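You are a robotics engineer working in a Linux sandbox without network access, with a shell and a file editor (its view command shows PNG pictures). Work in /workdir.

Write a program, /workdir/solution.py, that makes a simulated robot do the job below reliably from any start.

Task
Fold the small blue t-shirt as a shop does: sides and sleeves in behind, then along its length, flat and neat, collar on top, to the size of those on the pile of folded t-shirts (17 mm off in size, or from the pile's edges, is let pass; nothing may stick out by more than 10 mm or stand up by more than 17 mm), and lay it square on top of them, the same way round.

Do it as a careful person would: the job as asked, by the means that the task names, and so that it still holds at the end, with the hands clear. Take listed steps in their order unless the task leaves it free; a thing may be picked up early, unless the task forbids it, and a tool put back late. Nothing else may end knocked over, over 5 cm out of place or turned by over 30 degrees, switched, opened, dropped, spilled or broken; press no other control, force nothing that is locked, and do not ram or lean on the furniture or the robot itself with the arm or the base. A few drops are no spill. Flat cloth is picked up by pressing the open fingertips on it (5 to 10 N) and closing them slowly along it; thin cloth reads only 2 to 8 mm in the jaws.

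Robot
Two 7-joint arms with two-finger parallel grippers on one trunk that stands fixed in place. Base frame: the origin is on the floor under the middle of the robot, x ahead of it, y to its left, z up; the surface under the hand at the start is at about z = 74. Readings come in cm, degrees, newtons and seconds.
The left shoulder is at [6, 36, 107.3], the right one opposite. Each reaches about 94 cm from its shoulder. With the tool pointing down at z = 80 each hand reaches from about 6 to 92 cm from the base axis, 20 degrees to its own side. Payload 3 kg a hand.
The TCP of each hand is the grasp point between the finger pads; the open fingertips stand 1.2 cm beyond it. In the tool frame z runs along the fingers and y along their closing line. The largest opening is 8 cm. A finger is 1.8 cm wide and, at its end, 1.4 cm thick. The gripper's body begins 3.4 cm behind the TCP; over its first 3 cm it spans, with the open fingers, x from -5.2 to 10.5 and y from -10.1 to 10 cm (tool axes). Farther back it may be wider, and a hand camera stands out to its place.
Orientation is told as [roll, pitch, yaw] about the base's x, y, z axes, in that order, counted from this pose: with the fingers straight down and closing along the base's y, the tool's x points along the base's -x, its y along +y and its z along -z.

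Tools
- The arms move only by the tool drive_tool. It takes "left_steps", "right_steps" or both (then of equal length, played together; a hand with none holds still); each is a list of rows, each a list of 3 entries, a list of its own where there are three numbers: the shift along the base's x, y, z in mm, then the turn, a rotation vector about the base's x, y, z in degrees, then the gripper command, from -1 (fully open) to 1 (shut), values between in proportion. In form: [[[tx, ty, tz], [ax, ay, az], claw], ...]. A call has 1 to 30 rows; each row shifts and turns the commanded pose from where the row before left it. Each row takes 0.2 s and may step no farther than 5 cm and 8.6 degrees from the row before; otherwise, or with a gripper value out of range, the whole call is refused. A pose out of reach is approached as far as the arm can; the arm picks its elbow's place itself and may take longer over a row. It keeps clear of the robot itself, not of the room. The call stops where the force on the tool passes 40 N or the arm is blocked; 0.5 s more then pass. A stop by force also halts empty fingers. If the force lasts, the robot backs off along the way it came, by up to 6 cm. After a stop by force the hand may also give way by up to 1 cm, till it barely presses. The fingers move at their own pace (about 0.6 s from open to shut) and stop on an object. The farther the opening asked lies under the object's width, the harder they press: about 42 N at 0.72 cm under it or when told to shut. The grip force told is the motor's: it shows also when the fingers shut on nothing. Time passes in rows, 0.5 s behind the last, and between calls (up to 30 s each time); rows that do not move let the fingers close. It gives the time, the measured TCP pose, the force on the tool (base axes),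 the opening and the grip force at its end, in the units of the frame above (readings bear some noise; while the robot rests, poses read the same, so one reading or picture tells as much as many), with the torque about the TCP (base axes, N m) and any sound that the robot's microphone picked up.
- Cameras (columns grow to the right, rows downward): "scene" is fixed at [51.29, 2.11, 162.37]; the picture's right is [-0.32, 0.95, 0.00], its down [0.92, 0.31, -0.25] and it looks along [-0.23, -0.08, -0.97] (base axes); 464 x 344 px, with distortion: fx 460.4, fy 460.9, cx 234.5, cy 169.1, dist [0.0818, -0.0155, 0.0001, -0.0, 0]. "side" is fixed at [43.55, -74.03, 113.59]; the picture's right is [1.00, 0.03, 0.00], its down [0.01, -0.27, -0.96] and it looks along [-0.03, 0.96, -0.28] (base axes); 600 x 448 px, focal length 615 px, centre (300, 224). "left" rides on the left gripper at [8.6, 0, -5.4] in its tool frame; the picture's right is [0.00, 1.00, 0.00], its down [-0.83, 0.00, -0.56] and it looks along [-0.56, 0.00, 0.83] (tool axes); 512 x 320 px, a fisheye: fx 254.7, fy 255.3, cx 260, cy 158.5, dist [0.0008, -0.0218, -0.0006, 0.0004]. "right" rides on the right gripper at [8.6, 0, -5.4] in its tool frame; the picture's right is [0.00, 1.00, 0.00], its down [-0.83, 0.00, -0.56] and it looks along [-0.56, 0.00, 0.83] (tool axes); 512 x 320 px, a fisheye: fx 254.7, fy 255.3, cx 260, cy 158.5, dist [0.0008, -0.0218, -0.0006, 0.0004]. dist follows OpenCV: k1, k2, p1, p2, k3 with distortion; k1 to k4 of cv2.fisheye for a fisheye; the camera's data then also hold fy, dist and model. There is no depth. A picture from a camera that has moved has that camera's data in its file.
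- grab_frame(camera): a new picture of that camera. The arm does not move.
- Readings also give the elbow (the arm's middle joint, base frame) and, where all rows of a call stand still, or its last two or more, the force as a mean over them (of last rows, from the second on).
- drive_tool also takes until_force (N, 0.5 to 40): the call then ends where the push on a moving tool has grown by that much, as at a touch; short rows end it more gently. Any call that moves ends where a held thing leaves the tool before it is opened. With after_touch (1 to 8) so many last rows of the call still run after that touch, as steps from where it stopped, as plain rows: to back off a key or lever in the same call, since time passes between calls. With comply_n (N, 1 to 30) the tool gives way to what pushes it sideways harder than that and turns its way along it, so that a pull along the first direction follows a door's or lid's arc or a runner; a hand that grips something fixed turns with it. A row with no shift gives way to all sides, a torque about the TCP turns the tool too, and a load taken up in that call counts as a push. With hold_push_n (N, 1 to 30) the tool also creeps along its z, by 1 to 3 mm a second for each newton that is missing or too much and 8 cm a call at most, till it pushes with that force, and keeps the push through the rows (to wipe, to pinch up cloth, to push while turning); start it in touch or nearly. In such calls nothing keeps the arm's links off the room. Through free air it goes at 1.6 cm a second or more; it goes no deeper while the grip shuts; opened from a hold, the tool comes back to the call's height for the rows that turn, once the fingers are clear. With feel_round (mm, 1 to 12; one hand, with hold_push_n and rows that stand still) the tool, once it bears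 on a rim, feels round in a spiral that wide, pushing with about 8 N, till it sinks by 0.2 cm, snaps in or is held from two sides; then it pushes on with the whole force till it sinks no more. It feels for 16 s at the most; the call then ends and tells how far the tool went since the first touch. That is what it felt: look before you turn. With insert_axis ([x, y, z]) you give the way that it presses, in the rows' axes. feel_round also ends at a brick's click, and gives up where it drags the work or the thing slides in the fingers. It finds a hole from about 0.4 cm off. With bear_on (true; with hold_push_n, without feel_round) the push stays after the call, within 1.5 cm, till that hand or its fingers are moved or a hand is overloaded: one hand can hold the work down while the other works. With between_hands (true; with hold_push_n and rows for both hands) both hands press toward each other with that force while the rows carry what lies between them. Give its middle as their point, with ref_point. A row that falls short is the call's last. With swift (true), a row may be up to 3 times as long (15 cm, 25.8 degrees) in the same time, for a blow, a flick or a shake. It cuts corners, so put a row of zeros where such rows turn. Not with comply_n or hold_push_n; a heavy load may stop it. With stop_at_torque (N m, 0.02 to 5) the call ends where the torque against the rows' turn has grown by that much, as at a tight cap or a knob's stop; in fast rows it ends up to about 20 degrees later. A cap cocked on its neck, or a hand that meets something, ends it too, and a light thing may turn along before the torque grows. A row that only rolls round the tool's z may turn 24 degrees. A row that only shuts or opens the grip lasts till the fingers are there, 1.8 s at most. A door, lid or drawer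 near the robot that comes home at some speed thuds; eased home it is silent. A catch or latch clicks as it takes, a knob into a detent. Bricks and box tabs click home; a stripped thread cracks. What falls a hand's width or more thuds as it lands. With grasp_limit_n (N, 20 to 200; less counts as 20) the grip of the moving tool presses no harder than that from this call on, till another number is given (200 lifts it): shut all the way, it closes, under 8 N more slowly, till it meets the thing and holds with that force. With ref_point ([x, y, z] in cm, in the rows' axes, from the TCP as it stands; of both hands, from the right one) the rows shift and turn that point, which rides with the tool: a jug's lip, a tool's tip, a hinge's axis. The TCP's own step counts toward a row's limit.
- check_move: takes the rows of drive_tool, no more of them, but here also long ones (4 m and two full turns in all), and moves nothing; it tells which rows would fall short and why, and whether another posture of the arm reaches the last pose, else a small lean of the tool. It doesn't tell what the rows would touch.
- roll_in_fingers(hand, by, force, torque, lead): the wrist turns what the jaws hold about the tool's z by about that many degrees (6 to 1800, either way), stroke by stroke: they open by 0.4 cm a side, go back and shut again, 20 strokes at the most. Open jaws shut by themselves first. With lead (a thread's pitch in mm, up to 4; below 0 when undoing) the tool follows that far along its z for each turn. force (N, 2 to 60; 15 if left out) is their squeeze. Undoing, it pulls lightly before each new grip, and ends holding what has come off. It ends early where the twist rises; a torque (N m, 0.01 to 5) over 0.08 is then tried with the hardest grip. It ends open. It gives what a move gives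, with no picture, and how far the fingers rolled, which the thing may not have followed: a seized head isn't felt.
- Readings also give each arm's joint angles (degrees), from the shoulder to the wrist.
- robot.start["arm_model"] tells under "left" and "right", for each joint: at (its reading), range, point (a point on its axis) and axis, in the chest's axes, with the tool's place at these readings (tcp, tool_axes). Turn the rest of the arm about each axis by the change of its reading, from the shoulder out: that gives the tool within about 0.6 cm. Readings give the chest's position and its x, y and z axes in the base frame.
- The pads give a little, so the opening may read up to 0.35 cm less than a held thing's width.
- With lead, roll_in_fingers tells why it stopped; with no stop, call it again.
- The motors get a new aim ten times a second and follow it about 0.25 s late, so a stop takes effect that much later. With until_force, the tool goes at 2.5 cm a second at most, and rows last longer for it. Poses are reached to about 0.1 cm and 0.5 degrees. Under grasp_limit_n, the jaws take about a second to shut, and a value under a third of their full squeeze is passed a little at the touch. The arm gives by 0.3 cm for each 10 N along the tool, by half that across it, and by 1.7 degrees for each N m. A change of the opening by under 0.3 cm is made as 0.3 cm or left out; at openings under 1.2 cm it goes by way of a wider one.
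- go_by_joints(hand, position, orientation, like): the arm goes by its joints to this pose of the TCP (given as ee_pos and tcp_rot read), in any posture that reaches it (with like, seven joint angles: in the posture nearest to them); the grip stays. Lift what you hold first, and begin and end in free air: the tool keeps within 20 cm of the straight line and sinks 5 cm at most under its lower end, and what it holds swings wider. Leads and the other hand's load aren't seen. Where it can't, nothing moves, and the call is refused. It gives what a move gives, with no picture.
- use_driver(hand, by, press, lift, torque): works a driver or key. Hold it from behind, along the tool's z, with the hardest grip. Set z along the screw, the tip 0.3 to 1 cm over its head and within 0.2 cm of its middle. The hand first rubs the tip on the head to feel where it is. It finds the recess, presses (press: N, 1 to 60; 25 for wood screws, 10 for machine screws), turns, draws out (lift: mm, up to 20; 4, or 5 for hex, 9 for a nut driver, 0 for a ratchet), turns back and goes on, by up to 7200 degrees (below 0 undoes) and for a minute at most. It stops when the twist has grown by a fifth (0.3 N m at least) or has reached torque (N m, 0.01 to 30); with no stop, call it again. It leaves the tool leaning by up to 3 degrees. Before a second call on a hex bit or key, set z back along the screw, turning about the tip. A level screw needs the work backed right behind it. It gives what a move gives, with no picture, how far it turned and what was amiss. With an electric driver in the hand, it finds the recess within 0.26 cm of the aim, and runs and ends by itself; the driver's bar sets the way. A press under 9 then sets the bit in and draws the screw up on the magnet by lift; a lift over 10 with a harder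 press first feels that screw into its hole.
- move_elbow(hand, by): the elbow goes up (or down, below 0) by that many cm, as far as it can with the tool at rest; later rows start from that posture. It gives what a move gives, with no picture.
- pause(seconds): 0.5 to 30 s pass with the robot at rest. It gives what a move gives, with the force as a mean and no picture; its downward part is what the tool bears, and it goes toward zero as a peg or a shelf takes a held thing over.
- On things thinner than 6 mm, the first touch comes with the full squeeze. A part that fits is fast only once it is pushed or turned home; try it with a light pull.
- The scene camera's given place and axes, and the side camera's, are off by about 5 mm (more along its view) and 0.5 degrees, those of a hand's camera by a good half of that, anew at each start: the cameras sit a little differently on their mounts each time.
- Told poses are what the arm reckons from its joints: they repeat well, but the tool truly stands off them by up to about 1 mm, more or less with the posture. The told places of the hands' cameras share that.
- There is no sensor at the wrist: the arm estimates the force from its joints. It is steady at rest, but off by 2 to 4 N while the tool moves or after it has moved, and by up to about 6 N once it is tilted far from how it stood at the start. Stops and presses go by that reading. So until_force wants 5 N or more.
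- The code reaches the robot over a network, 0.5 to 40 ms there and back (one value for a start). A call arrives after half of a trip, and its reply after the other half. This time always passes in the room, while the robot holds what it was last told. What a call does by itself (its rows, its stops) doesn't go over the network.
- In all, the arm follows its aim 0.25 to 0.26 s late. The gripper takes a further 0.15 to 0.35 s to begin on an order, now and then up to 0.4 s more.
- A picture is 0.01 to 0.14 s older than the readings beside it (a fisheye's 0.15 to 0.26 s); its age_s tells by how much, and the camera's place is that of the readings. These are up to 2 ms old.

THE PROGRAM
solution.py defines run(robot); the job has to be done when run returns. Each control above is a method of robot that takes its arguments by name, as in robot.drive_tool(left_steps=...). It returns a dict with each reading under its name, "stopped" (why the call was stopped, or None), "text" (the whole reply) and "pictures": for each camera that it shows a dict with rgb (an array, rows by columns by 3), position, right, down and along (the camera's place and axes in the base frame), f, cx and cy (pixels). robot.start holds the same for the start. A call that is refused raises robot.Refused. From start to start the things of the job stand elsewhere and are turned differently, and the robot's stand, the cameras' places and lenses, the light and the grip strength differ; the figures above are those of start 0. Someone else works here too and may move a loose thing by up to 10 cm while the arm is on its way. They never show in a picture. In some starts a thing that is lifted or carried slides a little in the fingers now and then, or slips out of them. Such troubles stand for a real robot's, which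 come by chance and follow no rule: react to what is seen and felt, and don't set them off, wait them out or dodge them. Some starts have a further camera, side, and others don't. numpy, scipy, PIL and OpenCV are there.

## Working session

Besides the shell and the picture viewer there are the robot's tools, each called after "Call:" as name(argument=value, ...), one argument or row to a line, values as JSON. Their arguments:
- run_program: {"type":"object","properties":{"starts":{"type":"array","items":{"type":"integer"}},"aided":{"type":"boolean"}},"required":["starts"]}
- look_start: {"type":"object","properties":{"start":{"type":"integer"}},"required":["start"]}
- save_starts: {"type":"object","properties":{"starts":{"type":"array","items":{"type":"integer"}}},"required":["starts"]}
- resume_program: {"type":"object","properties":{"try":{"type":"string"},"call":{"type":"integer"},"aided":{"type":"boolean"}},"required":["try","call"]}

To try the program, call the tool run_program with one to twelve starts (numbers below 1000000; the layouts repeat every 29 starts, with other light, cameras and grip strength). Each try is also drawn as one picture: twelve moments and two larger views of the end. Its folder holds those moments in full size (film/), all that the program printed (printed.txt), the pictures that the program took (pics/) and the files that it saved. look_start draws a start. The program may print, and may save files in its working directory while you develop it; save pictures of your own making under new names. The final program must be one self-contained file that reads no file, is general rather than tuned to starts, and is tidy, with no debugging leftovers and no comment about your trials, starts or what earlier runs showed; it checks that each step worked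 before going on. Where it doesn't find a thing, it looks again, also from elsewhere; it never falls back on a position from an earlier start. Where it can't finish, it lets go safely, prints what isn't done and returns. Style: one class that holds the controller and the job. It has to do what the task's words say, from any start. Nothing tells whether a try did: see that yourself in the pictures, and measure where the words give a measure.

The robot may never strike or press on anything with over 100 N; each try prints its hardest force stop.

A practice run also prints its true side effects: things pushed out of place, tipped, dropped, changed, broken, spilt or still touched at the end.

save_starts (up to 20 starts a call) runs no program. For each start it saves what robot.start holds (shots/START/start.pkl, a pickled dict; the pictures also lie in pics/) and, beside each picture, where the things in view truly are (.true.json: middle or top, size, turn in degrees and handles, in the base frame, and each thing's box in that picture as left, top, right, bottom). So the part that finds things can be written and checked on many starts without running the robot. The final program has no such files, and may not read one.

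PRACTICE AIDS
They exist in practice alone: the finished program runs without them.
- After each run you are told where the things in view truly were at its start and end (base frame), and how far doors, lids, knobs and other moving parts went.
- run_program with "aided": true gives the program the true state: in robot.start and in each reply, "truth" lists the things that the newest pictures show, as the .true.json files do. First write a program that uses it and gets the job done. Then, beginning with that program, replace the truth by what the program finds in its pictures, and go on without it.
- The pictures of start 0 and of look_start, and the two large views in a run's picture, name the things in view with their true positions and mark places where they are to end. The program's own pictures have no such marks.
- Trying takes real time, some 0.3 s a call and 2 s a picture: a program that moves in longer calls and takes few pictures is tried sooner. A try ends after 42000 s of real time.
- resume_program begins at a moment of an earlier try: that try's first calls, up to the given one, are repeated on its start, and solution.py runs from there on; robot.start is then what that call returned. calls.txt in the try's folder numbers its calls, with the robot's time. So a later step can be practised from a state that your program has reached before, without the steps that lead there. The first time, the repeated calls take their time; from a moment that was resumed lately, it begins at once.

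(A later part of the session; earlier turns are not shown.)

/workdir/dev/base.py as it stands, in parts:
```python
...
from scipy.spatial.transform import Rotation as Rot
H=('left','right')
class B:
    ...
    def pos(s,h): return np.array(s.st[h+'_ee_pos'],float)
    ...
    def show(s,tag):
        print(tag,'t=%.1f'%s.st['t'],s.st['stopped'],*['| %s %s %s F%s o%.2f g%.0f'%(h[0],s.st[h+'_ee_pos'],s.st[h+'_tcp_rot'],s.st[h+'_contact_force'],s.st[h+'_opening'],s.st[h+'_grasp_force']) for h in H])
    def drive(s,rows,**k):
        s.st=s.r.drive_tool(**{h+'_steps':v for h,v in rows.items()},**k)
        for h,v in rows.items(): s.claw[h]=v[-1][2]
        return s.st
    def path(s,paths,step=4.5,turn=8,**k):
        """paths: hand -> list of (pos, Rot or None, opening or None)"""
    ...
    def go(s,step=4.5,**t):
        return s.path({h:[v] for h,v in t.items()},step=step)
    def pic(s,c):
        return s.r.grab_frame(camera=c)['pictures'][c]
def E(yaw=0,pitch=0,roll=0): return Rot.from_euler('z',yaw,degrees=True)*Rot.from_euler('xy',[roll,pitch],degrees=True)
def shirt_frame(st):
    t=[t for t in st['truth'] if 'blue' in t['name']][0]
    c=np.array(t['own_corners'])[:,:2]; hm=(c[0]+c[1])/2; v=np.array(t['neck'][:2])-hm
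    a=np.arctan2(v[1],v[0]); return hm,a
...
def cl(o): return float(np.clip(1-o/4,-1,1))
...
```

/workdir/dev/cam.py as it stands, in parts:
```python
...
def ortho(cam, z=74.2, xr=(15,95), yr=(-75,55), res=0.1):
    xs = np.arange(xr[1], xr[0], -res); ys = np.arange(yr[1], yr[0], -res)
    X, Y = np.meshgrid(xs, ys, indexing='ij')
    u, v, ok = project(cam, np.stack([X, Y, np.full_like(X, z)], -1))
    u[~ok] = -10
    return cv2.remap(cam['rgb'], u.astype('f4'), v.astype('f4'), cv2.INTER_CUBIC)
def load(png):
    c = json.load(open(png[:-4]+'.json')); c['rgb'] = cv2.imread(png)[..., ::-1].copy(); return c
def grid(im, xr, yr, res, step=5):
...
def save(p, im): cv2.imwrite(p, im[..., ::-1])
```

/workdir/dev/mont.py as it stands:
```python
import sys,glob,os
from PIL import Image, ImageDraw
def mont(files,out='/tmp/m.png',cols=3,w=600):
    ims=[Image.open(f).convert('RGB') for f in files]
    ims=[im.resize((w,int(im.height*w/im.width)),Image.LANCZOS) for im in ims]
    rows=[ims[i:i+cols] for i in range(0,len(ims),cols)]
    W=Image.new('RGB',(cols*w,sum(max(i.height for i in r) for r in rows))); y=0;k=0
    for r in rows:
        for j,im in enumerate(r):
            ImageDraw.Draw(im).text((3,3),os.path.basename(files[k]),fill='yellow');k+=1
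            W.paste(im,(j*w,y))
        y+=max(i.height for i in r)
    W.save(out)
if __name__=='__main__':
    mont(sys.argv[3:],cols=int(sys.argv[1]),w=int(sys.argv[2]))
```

View /tmp/m.png

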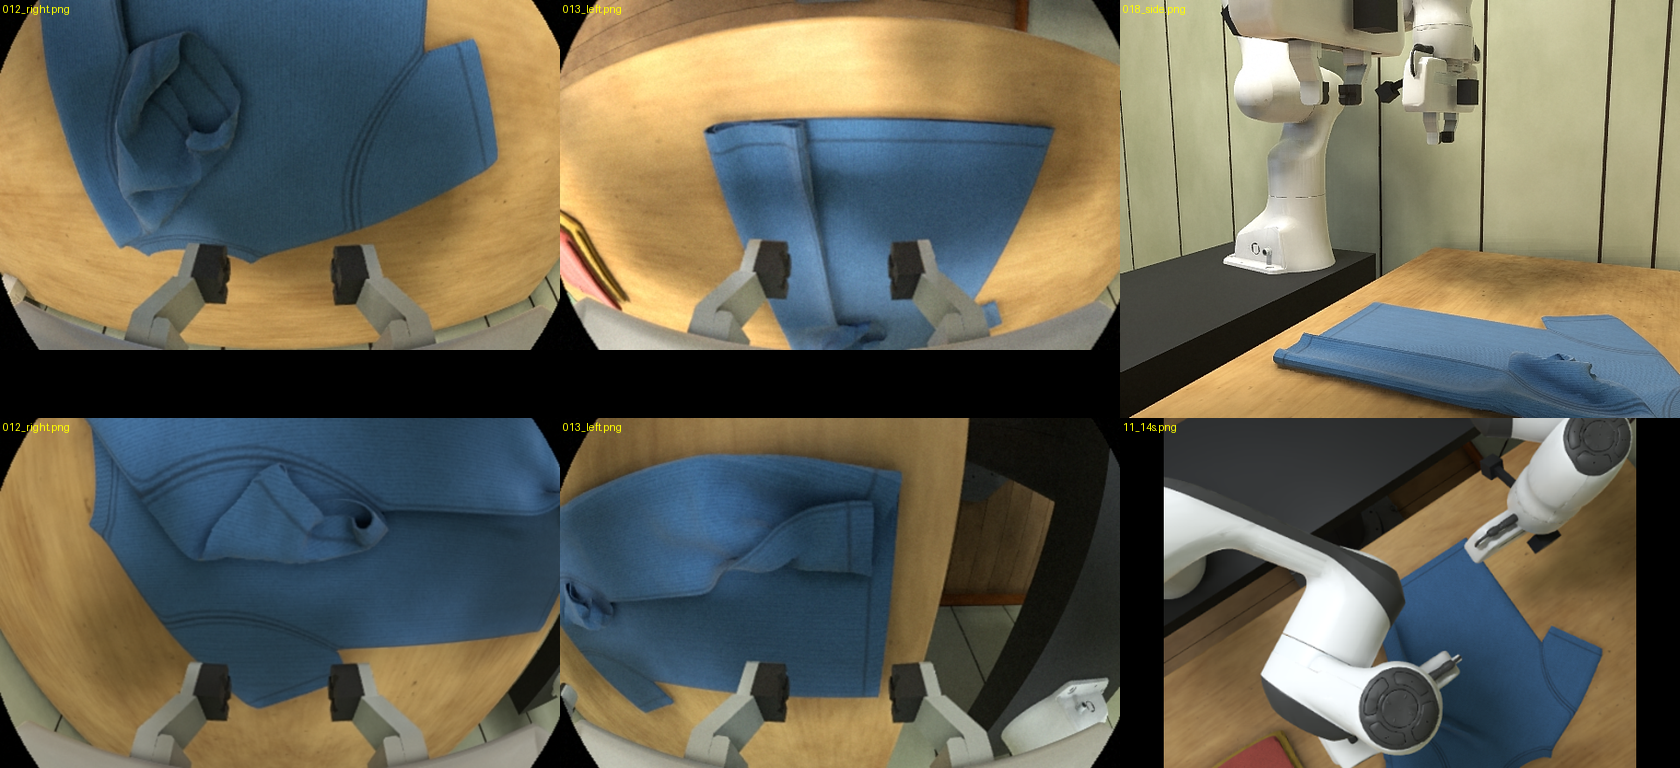

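```bash
cd /workdir
python3 - <<'E'
s=open('/workdir/dev/base.py').read()
s=s.replace("        print(tag,'t=%.1f'","        log(tag,'t=%.1f'").replace("""s.st[h+'_grasp_force']) for h in H])""","""s.st[h+'_grasp_force']) for h in H])
        log('      ',*['%s %s'%(s.st[h+'_elbow'],s.st[h+'_joint angles']) for h in H])
        if s.st['stopped']: print(tag,s.st['stopped'])""")
s=s.replace("H=('left','right')","""import os,pickle
from scipy.spatial.transform import Slerp
H=('left','right')
def log(*a):
    with open('log.txt','a') as f: print(*a,file=f)
START=int(os.getcwd().split('start')[-1]) if 'start' in os.getcwd() else 0""")
s=s.replace("""    def pic(s,c):
        return s.r.grab_frame(camera=c)['pictures'][c]""","""    def pic(s,c,tag=None):
        r=s.r.grab_frame(camera=c); p=r['pictures'][c]; s.truth=r.get('truth')
        if tag:
            pickle.dump(p,open(f'{tag}_{c}.pkl','wb')); cv2.imwrite(f'{tag}_{c}.png',p['rgb'][...,::-1])
        return p""")
s+='''
def lean(axis_dir,deg):
    """tilt so that the fingers' tips move toward axis_dir (xy unit)"""
    return Rot.from_rotvec(np.radians(deg)*np.array([axis_dir[1],-axis_dir[0],0]))
def unit(a): return np.array([np.cos(np.radians(a)),np.sin(np.radians(a))])
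def fit2(src,dst):
    src,dst=np.array(src,float),np.array(dst,float); a=src-src.mean(0); b=dst-dst.mean(0)
    t=np.arctan2((a[:,0]*b[:,1]-a[:,1]*b[:,0]).sum(),(a*b).sum()); R=np.array([[np.cos(t),-np.sin(t)],[np.sin(t),np.cos(t)]])
    return dst.mean(0)-R@src.mean(0),t
def pinch2(b,spec,push=7,n=4,wait=2):
    rows={}
    for h,(sv,o) in spec.items():
        sv=np.r_[sv,0]*10
        if np.linalg.norm(sv)<1: sv=np.array([0.3*n,0,0])
        rows[h]=[[[0,0,0],[0,0,0],cl(o)]]*wait+[[(sv/n).tolist(),[0,0,0],cl(o*(1-(i+1)/n))] for i in range(n)]+[[[0,0,0],[0,0,0],1]]*1
    b.drive(rows,hold_push_n=push)
'''
open('/workdir/dev/base.py','w').write(s)
E
cat > dev/e3.py <<'E'
def side(b,s,hm,a,V,tag):
    u=np.array([np.cos(a),np.sin(a)]); v=s*np.array([-u[1],u[0]]); A=np.degrees(a)
    far,near=('right','left') if s<0 else ('left','right')
    P=lambda l,w,z: np.r_[hm+l*u+w*v,z]
    wf=9.2
    # edge point, normal angle from +w toward +l, outside gap, opening, inner finger still, twist
    cuff=(29.7,23.25,-32); top=(35.2,24.0,60); tip=(33.4,26.0,0)
    sl=[cuff+(0.4,3.2,1,1),cuff+(0.4,3.2,1,1),top+(0.4,3.0,1,1),tip+(0.3,3.6,1,1),cuff+(-1.2,3,0,1),top+(0.4,3,1,0.5),cuff+(0.8,3.2,0,1),tip+(0.3,4.4,0,1)][V]
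    n=[8,4,6,8,8,6,8,8][V]
    G={near:(1.8,16.65,0,0.4,[3,3,2.4,2.4,3,3,3,2.4][V],[1,1,1,1,0,0,0,0][V],1),far:sl}
    g={};R0={};sh={};y0={};y1={}
    for h,(l,w,ang,gap,o,still,tw) in G.items():
        nv=np.cos(np.radians(ang))*v+np.sin(np.radians(ang))*u
        g[h]=P(l,w,0)[:2]+nv*(gap-o/2); y0[h]=A-s*ang; y1[h]=A-s*ang+2*s*ang*tw
        R0[h]=lean(-nv,3 if gap>0 else 0)*E(y0[h]); sh[h]=(-nv*o/2*still,o)
    b.path({h:[(np.r_[g[h],88],R0[h],G[h][4]),(np.r_[g[h],77],None,None),(np.r_[g[h],75.9],None,None)] for h in H}); b.show('above')
    pinch2(b,sh,n=n); b.show('pinch'); print(tag,'V',V,'far',b.st[far+'_opening'],'near',b.st[near+'_opening'])
    b.pic(far,tag+'_pinch_far');b.pic(near,tag+'_pinch_near')
    lw={h:((b.pos(h)[:2]-hm)@u,(b.pos(h)[:2]-hm)@v) for h in H}
    def arc(ths):
        return {h:[(P(lw[h][0],wf+(lw[h][1]-wf+0.3*t/np.pi)*np.cos(t),75.5+0.9*(lw[h][1]-wf)*np.sin(t)+0.5*t/np.pi),E(y0[h]+(y1[h]-y0[h])*t/np.pi),None) for t in np.radians(ths)] for h in H}
    b.path(arc(np.linspace(12,180,15 if abs(y1[far]-y0[far])>90 else 12))); b.show('over')
    b.pic(far,tag+'_over_far');b.pic(near,tag+'_over_near')
    p={h:b.pos(h) for h in H}; z=np.array([0,0,1.]); pa={}
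    for h in H:
        ang=np.radians(G[h][2]*(2*G[h][6]-1)); d=np.r_[-np.cos(ang)*v+np.sin(ang)*u,0]; q=np.r_[p[h][:2],[75.8,76.0][s>0]]
        pa[h]=[(q+0.5*d,None,1.5),(q+1.2*d,None,3),(q+2.0*d,None,3),(q+3*d,None,3),(q+4*d,None,3),(q+5*d,None,3),(q+5.5*d+3*z,None,3),(q+5*d+7*z,None,3)]
    b.path(pa); b.show('open')
    b.pic(far,tag+'_open_far');b.pic(near,tag+'_open_near')
def survey(b,hm,a,tag):
    u=np.array([np.cos(a),np.sin(a)]); v=np.array([-u[1],u[0]]); A=np.degrees(a)
    P=lambda l,w,z: np.r_[hm+l*u+w*v,z]
    b.go(left=(P(20,19,100),E(A),None),right=(P(20,-19,100),E(A),None)); b.show('away')
    b.pic('side',tag);b.pic('right',tag);b.pic('left',tag)
    t=[t for t in b.truth if 'blue' in t['name']][0]; log(t)
    return np.array(t['own_corners'])[:,:2]
def run(robot):
    b=B(robot); t0=time.time(); V=START//29-1
    hm,a=shirt_frame(robot.start)
    side(b,-1,hm,a,V,'a')
    c=survey(b,hm,a,'a_end')
    hm,a=fit2([(0,16.65),(34.55,25.25)],c[1:3])
    side(b,1,hm,a,V,'b')
    survey(b,hm,a,'b_end')
    print(time.time()-t0)
E
cat dev/base.py dev/e3.py > solution.py
```

```text
(no output)
```

Call:
run_program(
  starts=[33,62,91,120,149,178,207,236],
  aided=true,
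)

```text
start 33: the program ran to its end; ended at 29 s after 28 calls; force stops 0; side effects: none; picture: runs/006_start33/film.png
truly, at the start (base frame, cm): small blue t-shirt middle [54.4, 3.0, 74.2], its own corners (two of the hem, then the upper outer ends) [[30.7, -12.9, 74.2], [31.9, 20.4, 74.2], [66.8, 27.8, 74.3], [65.0, -22.7, 74.3]], the middle of its top edge [74.7, 2.2, 74.2], 100% lying open; folded red t-shirt middle [50.8, -43.1, 77.1], turned -100.0 degrees; folded yellow t-shirt middle [50.6, -43.2, 75.0], turned -103.0 degrees
truly, at the end (base frame, cm): small blue t-shirt middle [51.9, 2.3, 74.7], its own corners (two of the hem, then the upper outer ends) [[30.1, 0.5, 75.6], [30.4, 4.8, 75.6], [63.3, -4.4, 76.4], [62.7, 8.0, 75.6]], the middle of its top edge [71.2, 1.0, 74.2], 47% lying open; folded red t-shirt middle [50.8, -43.1, 77.1], turned -100.0 degrees; folded yellow t-shirt middle [50.6, -43.2, 75.0], turned -103.0 degrees
a V 0 far 0.46 near 0.41
b V 0 far 0.46 near 0.29
842.3977990150452

start 62: the program ran to its end; ended at 28 s after 28 calls; force stops 0; side effects: none; picture: runs/006_start62/film.png
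truly, at the start (base frame, cm): small blue t-shirt middle [54.4, 3.0, 74.2], its own corners (two of the hem, then the upper outer ends) [[30.7, -12.9, 74.2], [31.9, 20.4, 74.2], [66.8, 27.8, 74.3], [65.0, -22.6, 74.3]], the middle of its top edge [74.7, 2.3, 74.2], 100% lying open; folded red t-shirt middle [50.8, -43.1, 77.1], turned -100.0 degrees; folded yellow t-shirt middle [50.6, -43.2, 75.0], turned -103.0 degrees
truly, at the end (base frame, cm): small blue t-shirt middle [51.8, 2.3, 74.8], its own corners (two of the hem, then the upper outer ends) [[30.1, 0.3, 75.4], [30.5, 4.6, 75.7], [63.0, -4.8, 76.9], [63.4, 7.5, 75.2]], the middle of its top edge [71.2, 1.2, 74.2], 46% lying open; folded red t-shirt middle [50.8, -43.1, 77.1], turned -100.0 degrees; folded yellow t-shirt middle [50.6, -43.2, 75.0], turned -103.0 degrees
a V 1 far 0.48 near 0.34
b V 1 far 0.35 near 0.29
883.6797487735748

start 91: the program ran to its end; ended at 34 s after 28 calls; force stops 0; side effects: none; picture: runs/006_start91/film.png
truly, at the start (base frame, cm): small blue t-shirt middle [54.4, 3.0, 74.2], its own corners (two of the hem, then the upper outer ends) [[30.7, -12.9, 74.2], [31.9, 20.4, 74.2], [66.8, 27.8, 74.3], [65.0, -22.7, 74.3]], the middle of its top edge [74.7, 2.2, 74.2], 100% lying open; folded red t-shirt middle [50.8, -43.1, 77.1], turned -100.0 degrees; folded yellow t-shirt middle [50.6, -43.2, 75.0], turned -103.0 degrees
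truly, at the end (base frame, cm): small blue t-shirt middle [57.8, 2.3, 74.8], its own corners (two of the hem, then the upper outer ends) [[35.4, 0.6, 76.3], [35.6, 3.8, 76.1], [67.9, -4.5, 76.5], [69.5, 8.3, 75.8]], the middle of its top edge [77.5, 1.3, 74.2], 46% lying open; folded red t-shirt middle [50.8, -43.1, 77.1], turned -100.0 degrees; folded yellow t-shirt middle [50.6, -43.2, 75.0], turned -103.0 degrees
a V 2 far 0.31 near 0.24
b V 2 far 0.41 near 0.24
945.7382807731628

start 120: the program ran to its end; ended at 31 s after 28 calls; force stops 0; side effects: none; picture: runs/006_start120/film.png
truly, at the start (base frame, cm): small blue t-shirt middle [54.4, 3.0, 74.2], its own corners (two of the hem, then the upper outer ends) [[30.7, -12.9, 74.2], [31.9, 20.4, 74.2], [66.8, 27.8, 74.3], [65.0, -22.6, 74.3]], the middle of its top edge [74.7, 2.3, 74.2], 100% lying open; folded red t-shirt middle [50.8, -43.1, 77.1], turned -100.0 degrees; folded yellow t-shirt middle [50.6, -43.2, 75.0], turned -103.0 degrees
truly, at the end (base frame, cm): small blue t-shirt middle [54.2, 2.1, 74.7], its own corners (two of the hem, then the upper outer ends) [[31.6, 0.7, 76.2], [31.4, 5.3, 75.4], [64.8, -4.7, 76.7], [64.5, 8.4, 75.6]], the middle of its top edge [74.3, 1.2, 74.2], 49% lying open; folded red t-shirt middle [50.8, -43.1, 77.1], turned -100.0 degrees; folded yellow t-shirt middle [50.6, -43.2, 75.0], turned -103.0 degrees
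a V 3 far 0.33 near 0.23
b V 3 far 0.35 near 0.12
819.2047288417816

start 149: the program ran to its end; ended at 32 s after 28 calls; force stops 0; side effects: none; picture: runs/006_start149/film.png
truly, at the start (base frame, cm): small blue t-shirt middle [54.4, 3.0, 74.2], its own corners (two of the hem, then the upper outer ends) [[30.7, -12.9, 74.2], [31.9, 20.4, 74.2], [66.8, 27.8, 74.3], [65.0, -22.7, 74.3]], the middle of its top edge [74.7, 2.2, 74.2], 100% lying open; folded red t-shirt middle [50.8, -43.1, 77.1], turned -100.0 degrees; folded yellow t-shirt middle [50.6, -43.2, 75.0], turned -103.0 degrees
truly, at the end (base frame, cm): small blue t-shirt middle [51.9, 1.5, 74.8], its own corners (two of the hem, then the upper outer ends) [[30.2, -0.6, 75.1], [30.8, 2.8, 76.0], [63.9, -3.9, 76.7], [64.0, 5.5, 75.7]], the middle of its top edge [71.4, 1.0, 74.2], 43% lying open; folded red t-shirt middle [50.8, -43.1, 77.1], turned -100.0 degrees; folded yellow t-shirt middle [50.6, -43.2, 75.0], turned -103.0 degrees
a V 4 far 0.4 near 0.3
b V 4 far 0.4 near 0.3
943.8965225219727

start 178: the program ran to its end; ended at 27 s after 28 calls; force stops 0; side effects: none; picture: runs/006_start178/film.png
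truly, at the start (base frame, cm): small blue t-shirt middle [54.4, 3.0, 74.2], its own corners (two of the hem, then the upper outer ends) [[30.7, -12.9, 74.2], [31.9, 20.4, 74.2], [66.8, 27.8, 74.3], [65.0, -22.7, 74.3]], the middle of its top edge [74.7, 2.2, 74.2], 100% lying open; folded red t-shirt middle [50.8, -43.1, 77.1], turned -100.0 degrees; folded yellow t-shirt middle [50.6, -43.2, 75.0], turned -103.0 degrees
truly, at the end (base frame, cm): small blue t-shirt middle [53.2, -3.2, 74.6], its own corners (two of the hem, then the upper outer ends) [[31.5, -1.7, 74.7], [31.8, 0.1, 75.8], [62.5, -6.9, 76.2], [58.4, -22.9, 74.1]], the middle of its top edge [73.4, -1.7, 74.2], 59% lying open; folded red t-shirt middle [50.8, -43.1, 77.1], turned -100.0 degrees; folded yellow t-shirt middle [50.6, -43.2, 75.0], turned -103.0 degrees
a V 5 far 0.17 near 0.23
b V 5 far 0.43 near 0.38
708.8752405643463

start 207: the program ran to its end; ended at 30 s after 28 calls; force stops 0; side effects: none; picture: runs/006_start207/film.png
truly, at the start (base frame, cm): small blue t-shirt middle [54.4, 3.0, 74.2], its own corners (two of the hem, then the upper outer ends) [[30.7, -12.9, 74.2], [31.9, 20.4, 74.2], [66.8, 27.8, 74.3], [65.0, -22.6, 74.3]], the middle of its top edge [74.7, 2.3, 74.2], 100% lying open; folded red t-shirt middle [50.8, -43.1, 77.1], turned -100.0 degrees; folded yellow t-shirt middle [50.6, -43.2, 75.0], turned -103.0 degrees
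truly, at the end (base frame, cm): small blue t-shirt middle [51.5, 2.1, 74.9], its own corners (two of the hem, then the upper outer ends) [[29.9, 0.3, 75.0], [30.6, 2.8, 75.2], [61.1, -7.0, 74.6], [63.0, 6.9, 76.0]], the middle of its top edge [71.1, 0.1, 74.2], 43% lying open; folded red t-shirt middle [50.8, -43.1, 77.1], turned -100.0 degrees; folded yellow t-shirt middle [50.6, -43.2, 75.0], turned -103.0 degrees
a V 6 far 0.32 near 0.29
b V 6 far 0.32 near 0.26
899.8092193603516

start 236: the program ran to its end; ended at 33 s after 28 calls; force stops 0; side effects: none; picture: runs/006_start236/film.png
truly, at the start (base frame, cm): small blue t-shirt middle [54.4, 3.0, 74.2], its own corners (two of the hem, then the upper outer ends) [[30.7, -12.9, 74.2], [31.9, 20.4, 74.2], [66.8, 27.8, 74.3], [65.0, -22.7, 74.3]], the middle of its top edge [74.7, 2.2, 74.2], 100% lying open; folded red t-shirt middle [50.8, -43.1, 77.1], turned -100.0 degrees; folded yellow t-shirt middle [50.6, -43.2, 75.0], turned -103.0 degrees
truly, at the end (base frame, cm): small blue t-shirt middle [54.1, 5.1, 74.8], its own corners (two of the hem, then the upper outer ends) [[31.8, 0.5, 75.2], [31.5, 3.1, 75.0], [65.8, -3.6, 74.4], [64.2, 9.3, 75.0]], the middle of its top edge [74.1, 7.8, 74.2], 43% lying open; folded red t-shirt middle [50.8, -43.1, 77.1], turned -100.0 degrees; folded yellow t-shirt middle [50.6, -43.2, 75.0], turned -103.0 degrees
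a V 7 far 0.3 near 0.2
b V 7 far 0.31 near 0.13
907.5764408111572
```

```bash
cd /workdir; cat > dev/om.py <<'E'
import sys,pickle,glob,os; sys.path.insert(0,'/workdir/dev')
from cam import *
def om(files,xr,yr,res,cols,z=74.8,out='/tmp/m.png'):
    ims=[]
    for f in files:
        im=grid(ortho(pickle.load(open(f,'rb')),z,xr,yr,res),xr,yr,res)
        im=np.clip(im*(150/np.percentile(im[...,2],85)),0,255).astype('u1')
        cv2.putText(im,f.split('start')[-1][:-4],(3,im.shape[0]-5),0,0.45,(255,255,0)); ims.append(im)
    while len(ims)%cols: ims.append(0*ims[0])
    save(out,np.vstack([np.hstack(ims[i:i+cols]) for i in range(0,len(ims),cols)]))
E
cd runs; python3 -c "
import sys; sys.path.insert(0,'/workdir/dev')
from om import *
om([f'006_start{s}/b_end_right.pkl' for s in (33,62,91,120,149,178,207,236)],(27,82),(-18,20),0.1,4)"; cat 006_start33/log.txt | cut -c1-260
```

```text
above t=3.7 None | l [32.52, -11.82, 75.94] [2.9, -0.1, -2.0] F[-0.6, -1.5, -1.2] o2.98 g0 | r [60.77, -19.45, 75.88] [3.0, -0.1, -34.0] F[-0.1, -0.4, 1.5] o3.17 g0
       [22.18, 17.4, 128.71] [43.6, 34.8, 15.7, 123.0, -23.6, 27.5, 76.2] [30.1, -29.5, 128.3] [14.4, 35.3, 2.2, 121.7, 1.8, 20.6, 48.4]
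pinch t=6.4 None | l [32.68, -10.42, 75.39] [2.8, -0.2, -2.0] F[-1.4, -5.2, 7.7] o0.41 g5 | r [61.78, -18.14, 75.43] [2.9, -0.1, -34.0] F[-0.2, -3.0, 5.5] o0.46 g7
       [22.4, 17.68, 128.91] [43.1, 34.4, 14.9, 125.1, -24.2, 25.6, 75.9] [30.71, -28.81, 127.41] [15.8, 37.4, 1.8, 118.5, 1.7, 21.9, 49.7]
over t=9.3 None | l [33.0, -0.06, 75.75] [0.0, 0.3, -2.1] F[-1.0, -0.8, 2.0] o0.38 g4 | r [62.55, 5.46, 75.8] [0.1, 0.2, 29.9] F[0.8, -0.8, 3.0] o0.43 g7
       [22.1, 22.29, 132.2] [35.2, 26.0, 13.2, 143.0, -25.0, 13.0, 69.3] [32.3, -21.21, 119.79] [26.0, 53.1, 12.1, 86.7, -14.4, 41.9, 14.3]
open t=12.2 None | l [33.25, 4.83, 82.68] [0.1, 0.4, -2.1] F[-2.2, -0.5, -0.7] o3.00 g0 | r [60.0, 9.66, 82.62] [0.1, 0.1, 29.8] F[0.3, -0.2, 1.6] o3.05 g0
       [16.62, 28.18, 137.21] [20.9, 9.7, 25.3, 152.9, -12.2, 19.1, 55.4] [29.91, -20.48, 123.31] [29.2, 46.4, 13.5, 87.5, -13.0, 47.8, 17.6]
away t=15.2 None | l [51.96, 22.06, 100.01] [0.1, 0.0, -2.2] F[-1.6, -1.3, -1.5] o3.00 g0 | r [50.67, -15.93, 100.04] [0.1, -0.1, -1.9] F[1.4, 0.8, 1.4] o3.05 g0
       [10.4, 33.79, 139.61] [3.3, -6.4, 13.5, 137.1, 1.8, 49.1, 13.3] [10.9, -33.31, 139.49] [15.1, -4.8, 9.1, 135.4, 1.1, 49.2, 25.3]
{'name': 'small blue t-shirt', 'centre': [53.3, 8.7, 74.4], 'corners': [[30.4, -2.0, 74.3], [73.0, -1.9, 74.2], [65.4, 29.6, 74.2], [31.0, 21.8, 74.2]], 'top_z': 76.6, 'own_corners': [[31.5, 3.9, 76.0], [31.0, 21.8, 74.2], [65.4, 29.6, 74.2], [64.1, 11.6, 75.4
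above t=18.5 None | l [61.18, 26.69, 75.86] [-3.1, -0.3, 31.0] F[-0.7, -0.9, -0.6] o3.29 g0 | r [32.53, 20.68, 75.9] [-3.1, 0.0, -1.3] F[0.5, -1.3, 0.1] o3.05 g0
       [30.5, 33.79, 128.79] [3.2, 34.3, 5.5, 124.3, -2.5, 19.5, 41.1] [22.51, -13.61, 124.48] [48.7, 44.1, 16.7, 104.7, -21.8, 37.2, 80.5]
pinch t=21.2 None | l [62.12, 25.39, 75.44] [-3.0, -0.2, 31.3] F[-2.8, 1.0, 6.7] o0.46 g12 | r [32.58, 19.27, 75.44] [-2.8, 0.1, -1.2] F[-0.5, 1.8, 7.0] o0.29 g10
       [31.09, 33.1, 128.01] [4.8, 36.0, 5.1, 121.5, -2.6, 20.5, 42.5] [22.62, -14.12, 124.88] [47.9, 43.1, 16.5, 107.7, -22.1, 35.0, 80.1]
over t=24.2 None | l [61.65, 1.44, 75.89] [-0.1, -0.2, -33.5] F[-1.9, -0.3, 9.5] o0.43 g11 | r [32.34, 8.83, 75.74] [-0.4, 0.0, -1.2] F[0.4, 0.5, 3.1] o0.26 g10
       [32.52, 25.49, 123.18] [17.2, 46.8, 15.3, 100.0, -19.1, 35.6, 10.0] [22.2, -18.81, 129.78] [41.6, 32.2, 14.9, 129.8, -23.4, 20.8, 77.6]
open t=26.5 None | l [58.76, -2.7, 82.68] [0.0, -0.1, -33.6] F[-0.4, -0.4, -1.7] o3.02 g0 | r [32.25, 3.84, 82.88] [-0.3, -0.1, -1.2] F[0.7, 0.2, -0.6] o2.98 g0
       [29.5, 24.79, 127.0] [20.0, 38.8, 17.6, 102.5, -16.8, 41.2, 13.1] [18.11, -24.59, 135.39] [32.5, 16.6, 22.0, 141.2, -15.5, 24.4, 69.0]
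away t=29.2 None | l [50.92, 23.77, 100.05] [0.1, 0.2, -1.0] F[-0.6, -1.0, -0.2] o3.02 g0 | r [50.11, -14.35, 99.97] [-0.1, 0.1, -1.1] F[1.2, -1.6, 0.8] o2.98 g0
       [8.88, 33.29, 139.69] [-6.7, -9.2, 21.7, 139.5, 4.4, 49.3, 10.9] [10.99, -32.9, 139.41] [12.0, -4.4, 14.0, 134.9, 1.4, 49.5, 26.2]
{'name': 'small blue t-shirt', 'centre': [51.9, 2.3, 74.7], 'corners': [[70.6, -6.2, 74.2], [71.6, 8.6, 75.1], [29.9, 11.3, 74.2], [30.1, -5.3, 75.3]], 'top_z': 77.8, 'own_corners': [[30.1, 0.5, 75.6], [30.4, 4.8, 75.6], [63.3, -4.4, 76.4], [62.7, 8.0, 75.6]],
```

View /tmp/m.png

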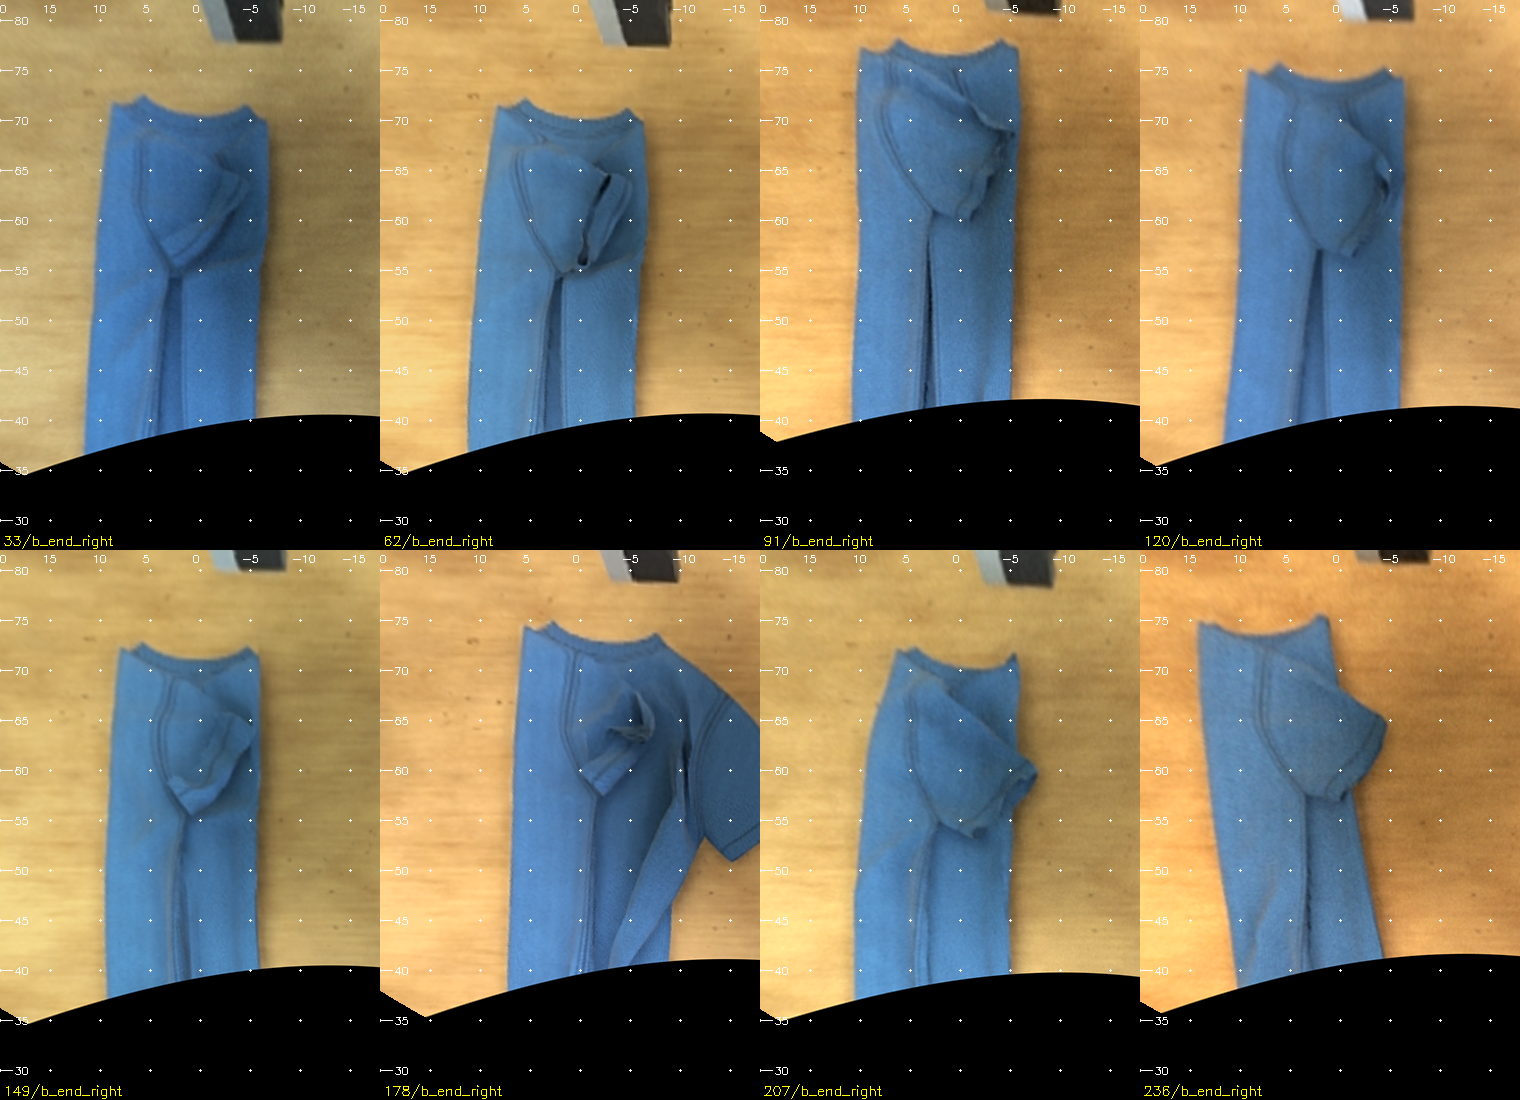

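```bash
cd /workdir/runs; python3 /workdir/dev/mont.py 5 384 $(for s in 33 62 91 120 207; do for t in a_pinch_far_right a_over_far_right a_open_far_right a_over_near_left a_open_near_left; do echo 006_start$s/$t.png; done; done); for s in 33 62 91 120 149 207 236; do grep -E "^(pinch|over)" 006_start$s/log.txt | sed -E 's/\[[^]]*\] \[[^]]*\] F/F/g' | tr '\n' ' '; echo; done
```

```text
pinch t=6.4 None | l F[-1.4, -5.2, 7.7] o0.41 g5 | r F[-0.2, -3.0, 5.5] o0.46 g7 over t=9.3 None | l F[-1.0, -0.8, 2.0] o0.38 g4 | r F[0.8, -0.8, 3.0] o0.43 g7 pinch t=21.2 None | l F[-2.8, 1.0, 6.7] o0.46 g12 | r F[-0.5, 1.8, 7.0] o0.29 g10 over t=24.2 None | l F[-1.9, -0.3, 9.5] o0.43 g11 | r F[0.4, 0.5, 3.1] o0.26 g10 
pinch t=6.0 None | l F[-1.4, -2.7, 5.7] o0.34 g29 | r F[-0.3, -1.1, 6.6] o0.48 g4 over t=9.2 None | l F[-1.1, -0.2, 3.8] o0.34 g28 | r F[0.3, 1.1, 2.2] o0.44 g3 pinch t=20.3 None | l F[-2.6, 0.4, 6.2] o0.35 g30 | r F[-0.5, 2.9, 8.4] o0.29 g29 over t=23.4 None | l F[-2.1, 1.2, 9.8] o0.35 g29 | r F[0.7, 1.7, 2.8] o0.28 g29 
pinch t=5.9 None | l F[1.2, -0.9, 6.8] o0.24 g16 | r F[0.4, -1.6, 7.6] o0.31 g24 over t=11.0 None | l F[-0.7, 0.8, 5.7] o0.20 g17 | r F[0.2, -0.6, 6.2] o0.31 g25 pinch t=23.5 None | l F[1.9, 3.1, 6.3] o0.41 g11 | r F[0.5, 2.9, 6.8] o0.24 g20 over t=28.6 None | l F[-1.4, 1.9, 6.9] o0.37 g11 | r F[0.9, 0.9, 2.3] o0.24 g20 
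pinch t=6.5 None | l F[1.7, -3.4, 8.3] o0.23 g21 | r F[-0.2, -2.7, 7.0] o0.33 g11 over t=9.6 None | l F[1.6, -0.6, 4.4] o0.23 g21 | r F[0.9, -1.4, 3.0] o0.30 g11 pinch t=22.7 None | l F[1.6, 3.2, 6.7] o0.35 g24 | r F[0.3, 1.1, 6.0] o0.12 g29 over t=25.7 None | l F[1.2, 2.2, 4.8] o0.35 g24 | r F[1.0, -0.4, 3.3] o0.12 g28 
pinch t=7.9 None | l F[1.0, 2.2, 7.2] o0.30 g29 | r F[-2.2, 0.8, 5.8] o0.40 g21 over t=11.0 None | l F[3.3, 1.4, 1.2] o0.30 g29 | r F[0.1, 1.4, 3.1] o0.40 g22 pinch t=23.5 None | l F[0.3, 0.7, 6.7] o0.40 g19 | r F[-1.0, 0.1, 7.8] o0.30 g21 over t=26.6 None | l F[0.9, 2.3, 9.8] o0.40 g19 | r F[0.6, 2.2, 2.9] o0.30 g21 
pinch t=7.1 None | l F[-2.4, -1.2, 7.3] o0.29 g31 | r F[-2.3, 0.4, 7.0] o0.32 g41 over t=10.0 None | l F[-0.8, -2.6, 1.8] o0.29 g30 | r F[0.5, -1.7, 1.6] o0.32 g41 pinch t=22.1 None | l F[1.0, -2.0, 6.3] o0.32 g41 | r F[-0.3, 0.6, 6.8] o0.26 g25 over t=25.0 None | l F[0.2, 0.2, 7.2] o0.32 g41 | r F[0.6, 0.3, 3.5] o0.26 g24 
pinch t=6.3 None | l F[2.1, -0.2, 7.2] o0.20 g44 | r F[0.4, 2.6, 6.7] o0.30 g44 over t=9.3 None | l F[5.7, -0.5, 1.2] o0.20 g44 | r F[0.8, -1.9, 4.4] o0.30 g44 pinch t=23.9 None | l F[3.6, -0.8, 7.1] o0.31 g44 | r F[-1.0, 0.2, 7.6] o0.13 g44 over t=26.9 None | l F[4.8, -0.2, 0.8] o0.31 g44 | r F[1.9, 1.0, 2.6] o0.12 g44 
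```

View /tmp/m.png

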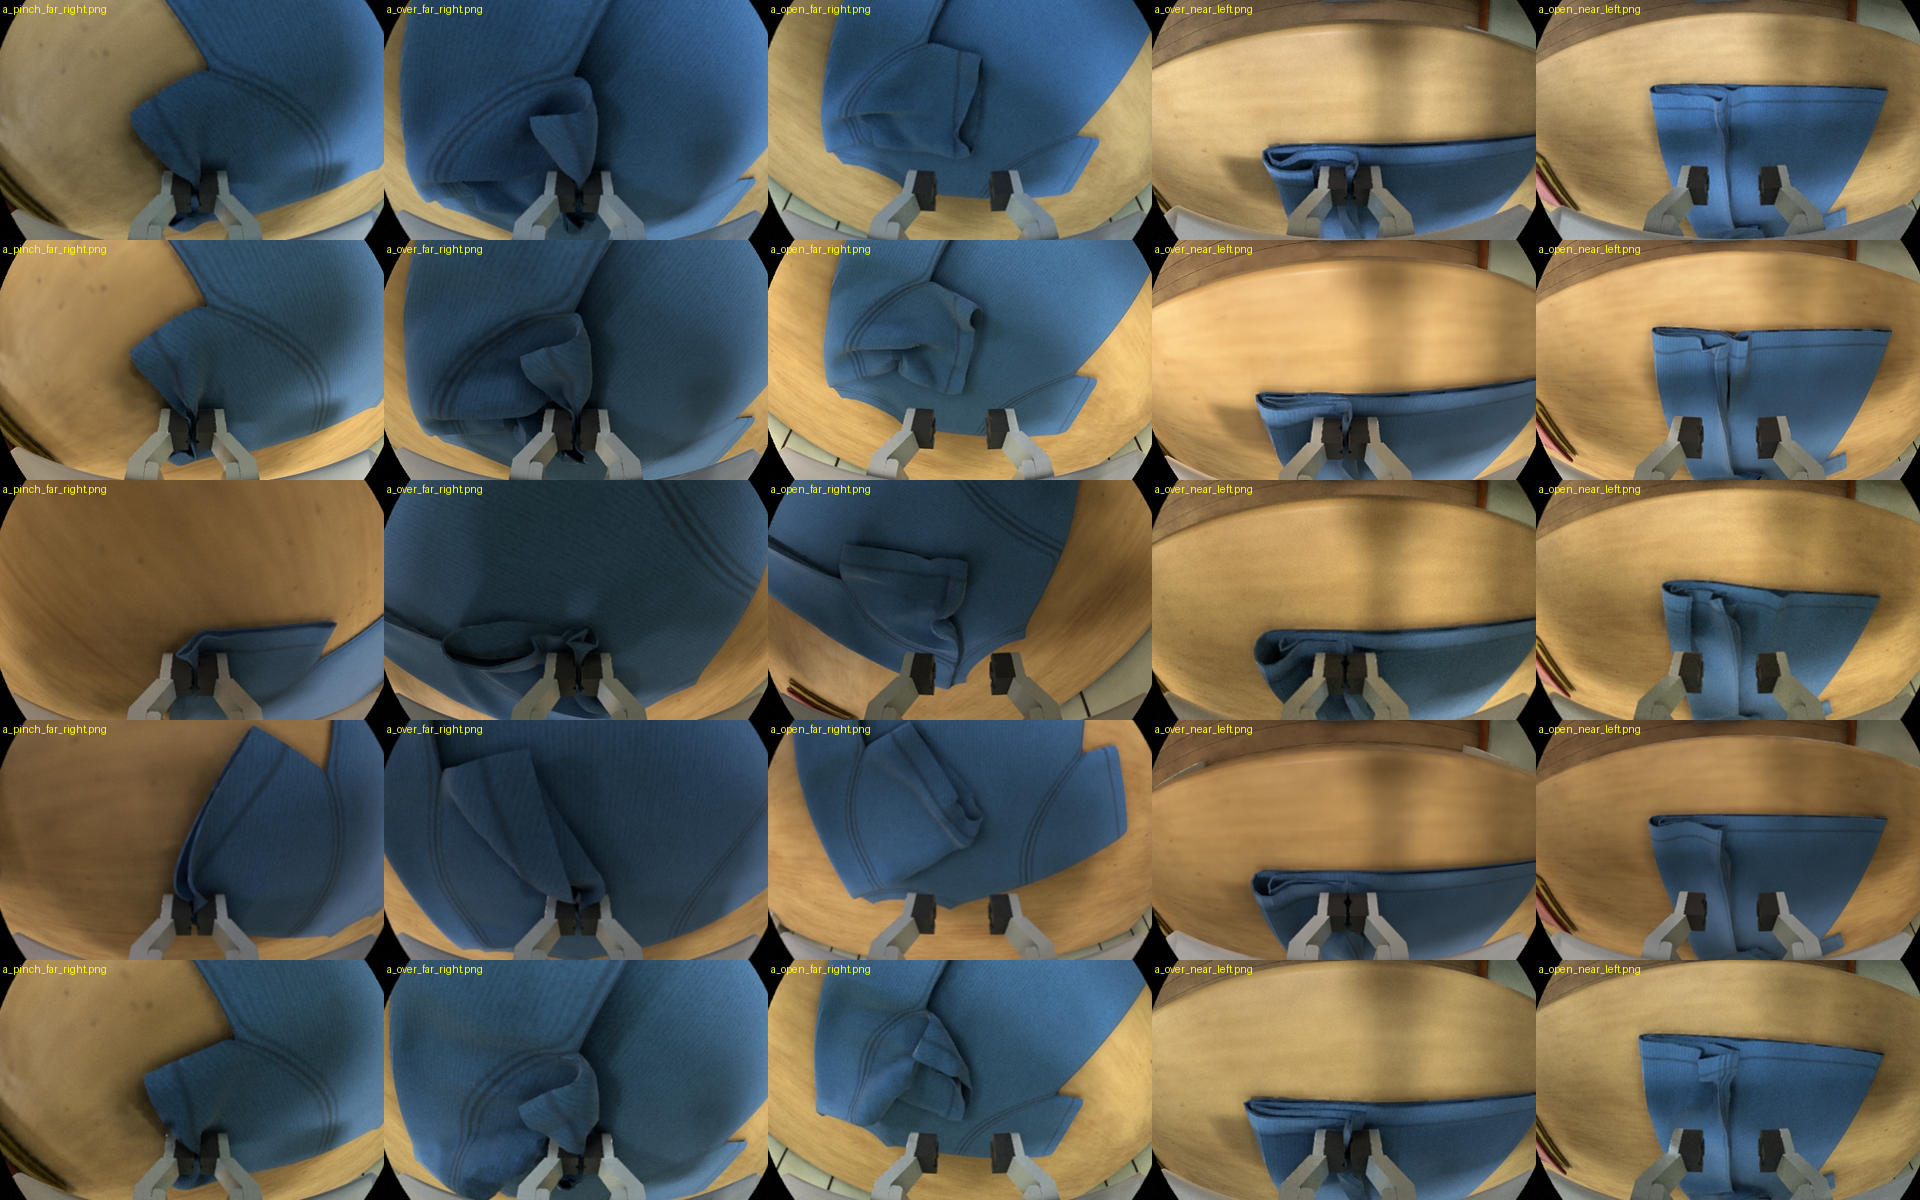

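```bash
cd /workdir
cd runs; python3 /workdir/dev/mont.py 3 480 $(for t in 236/a 236/b 91/b 120/b; do for k in pinch over open; do ls 006_start${t}_${k}_far_*.png; done; done)
```

```text
(no output)
```

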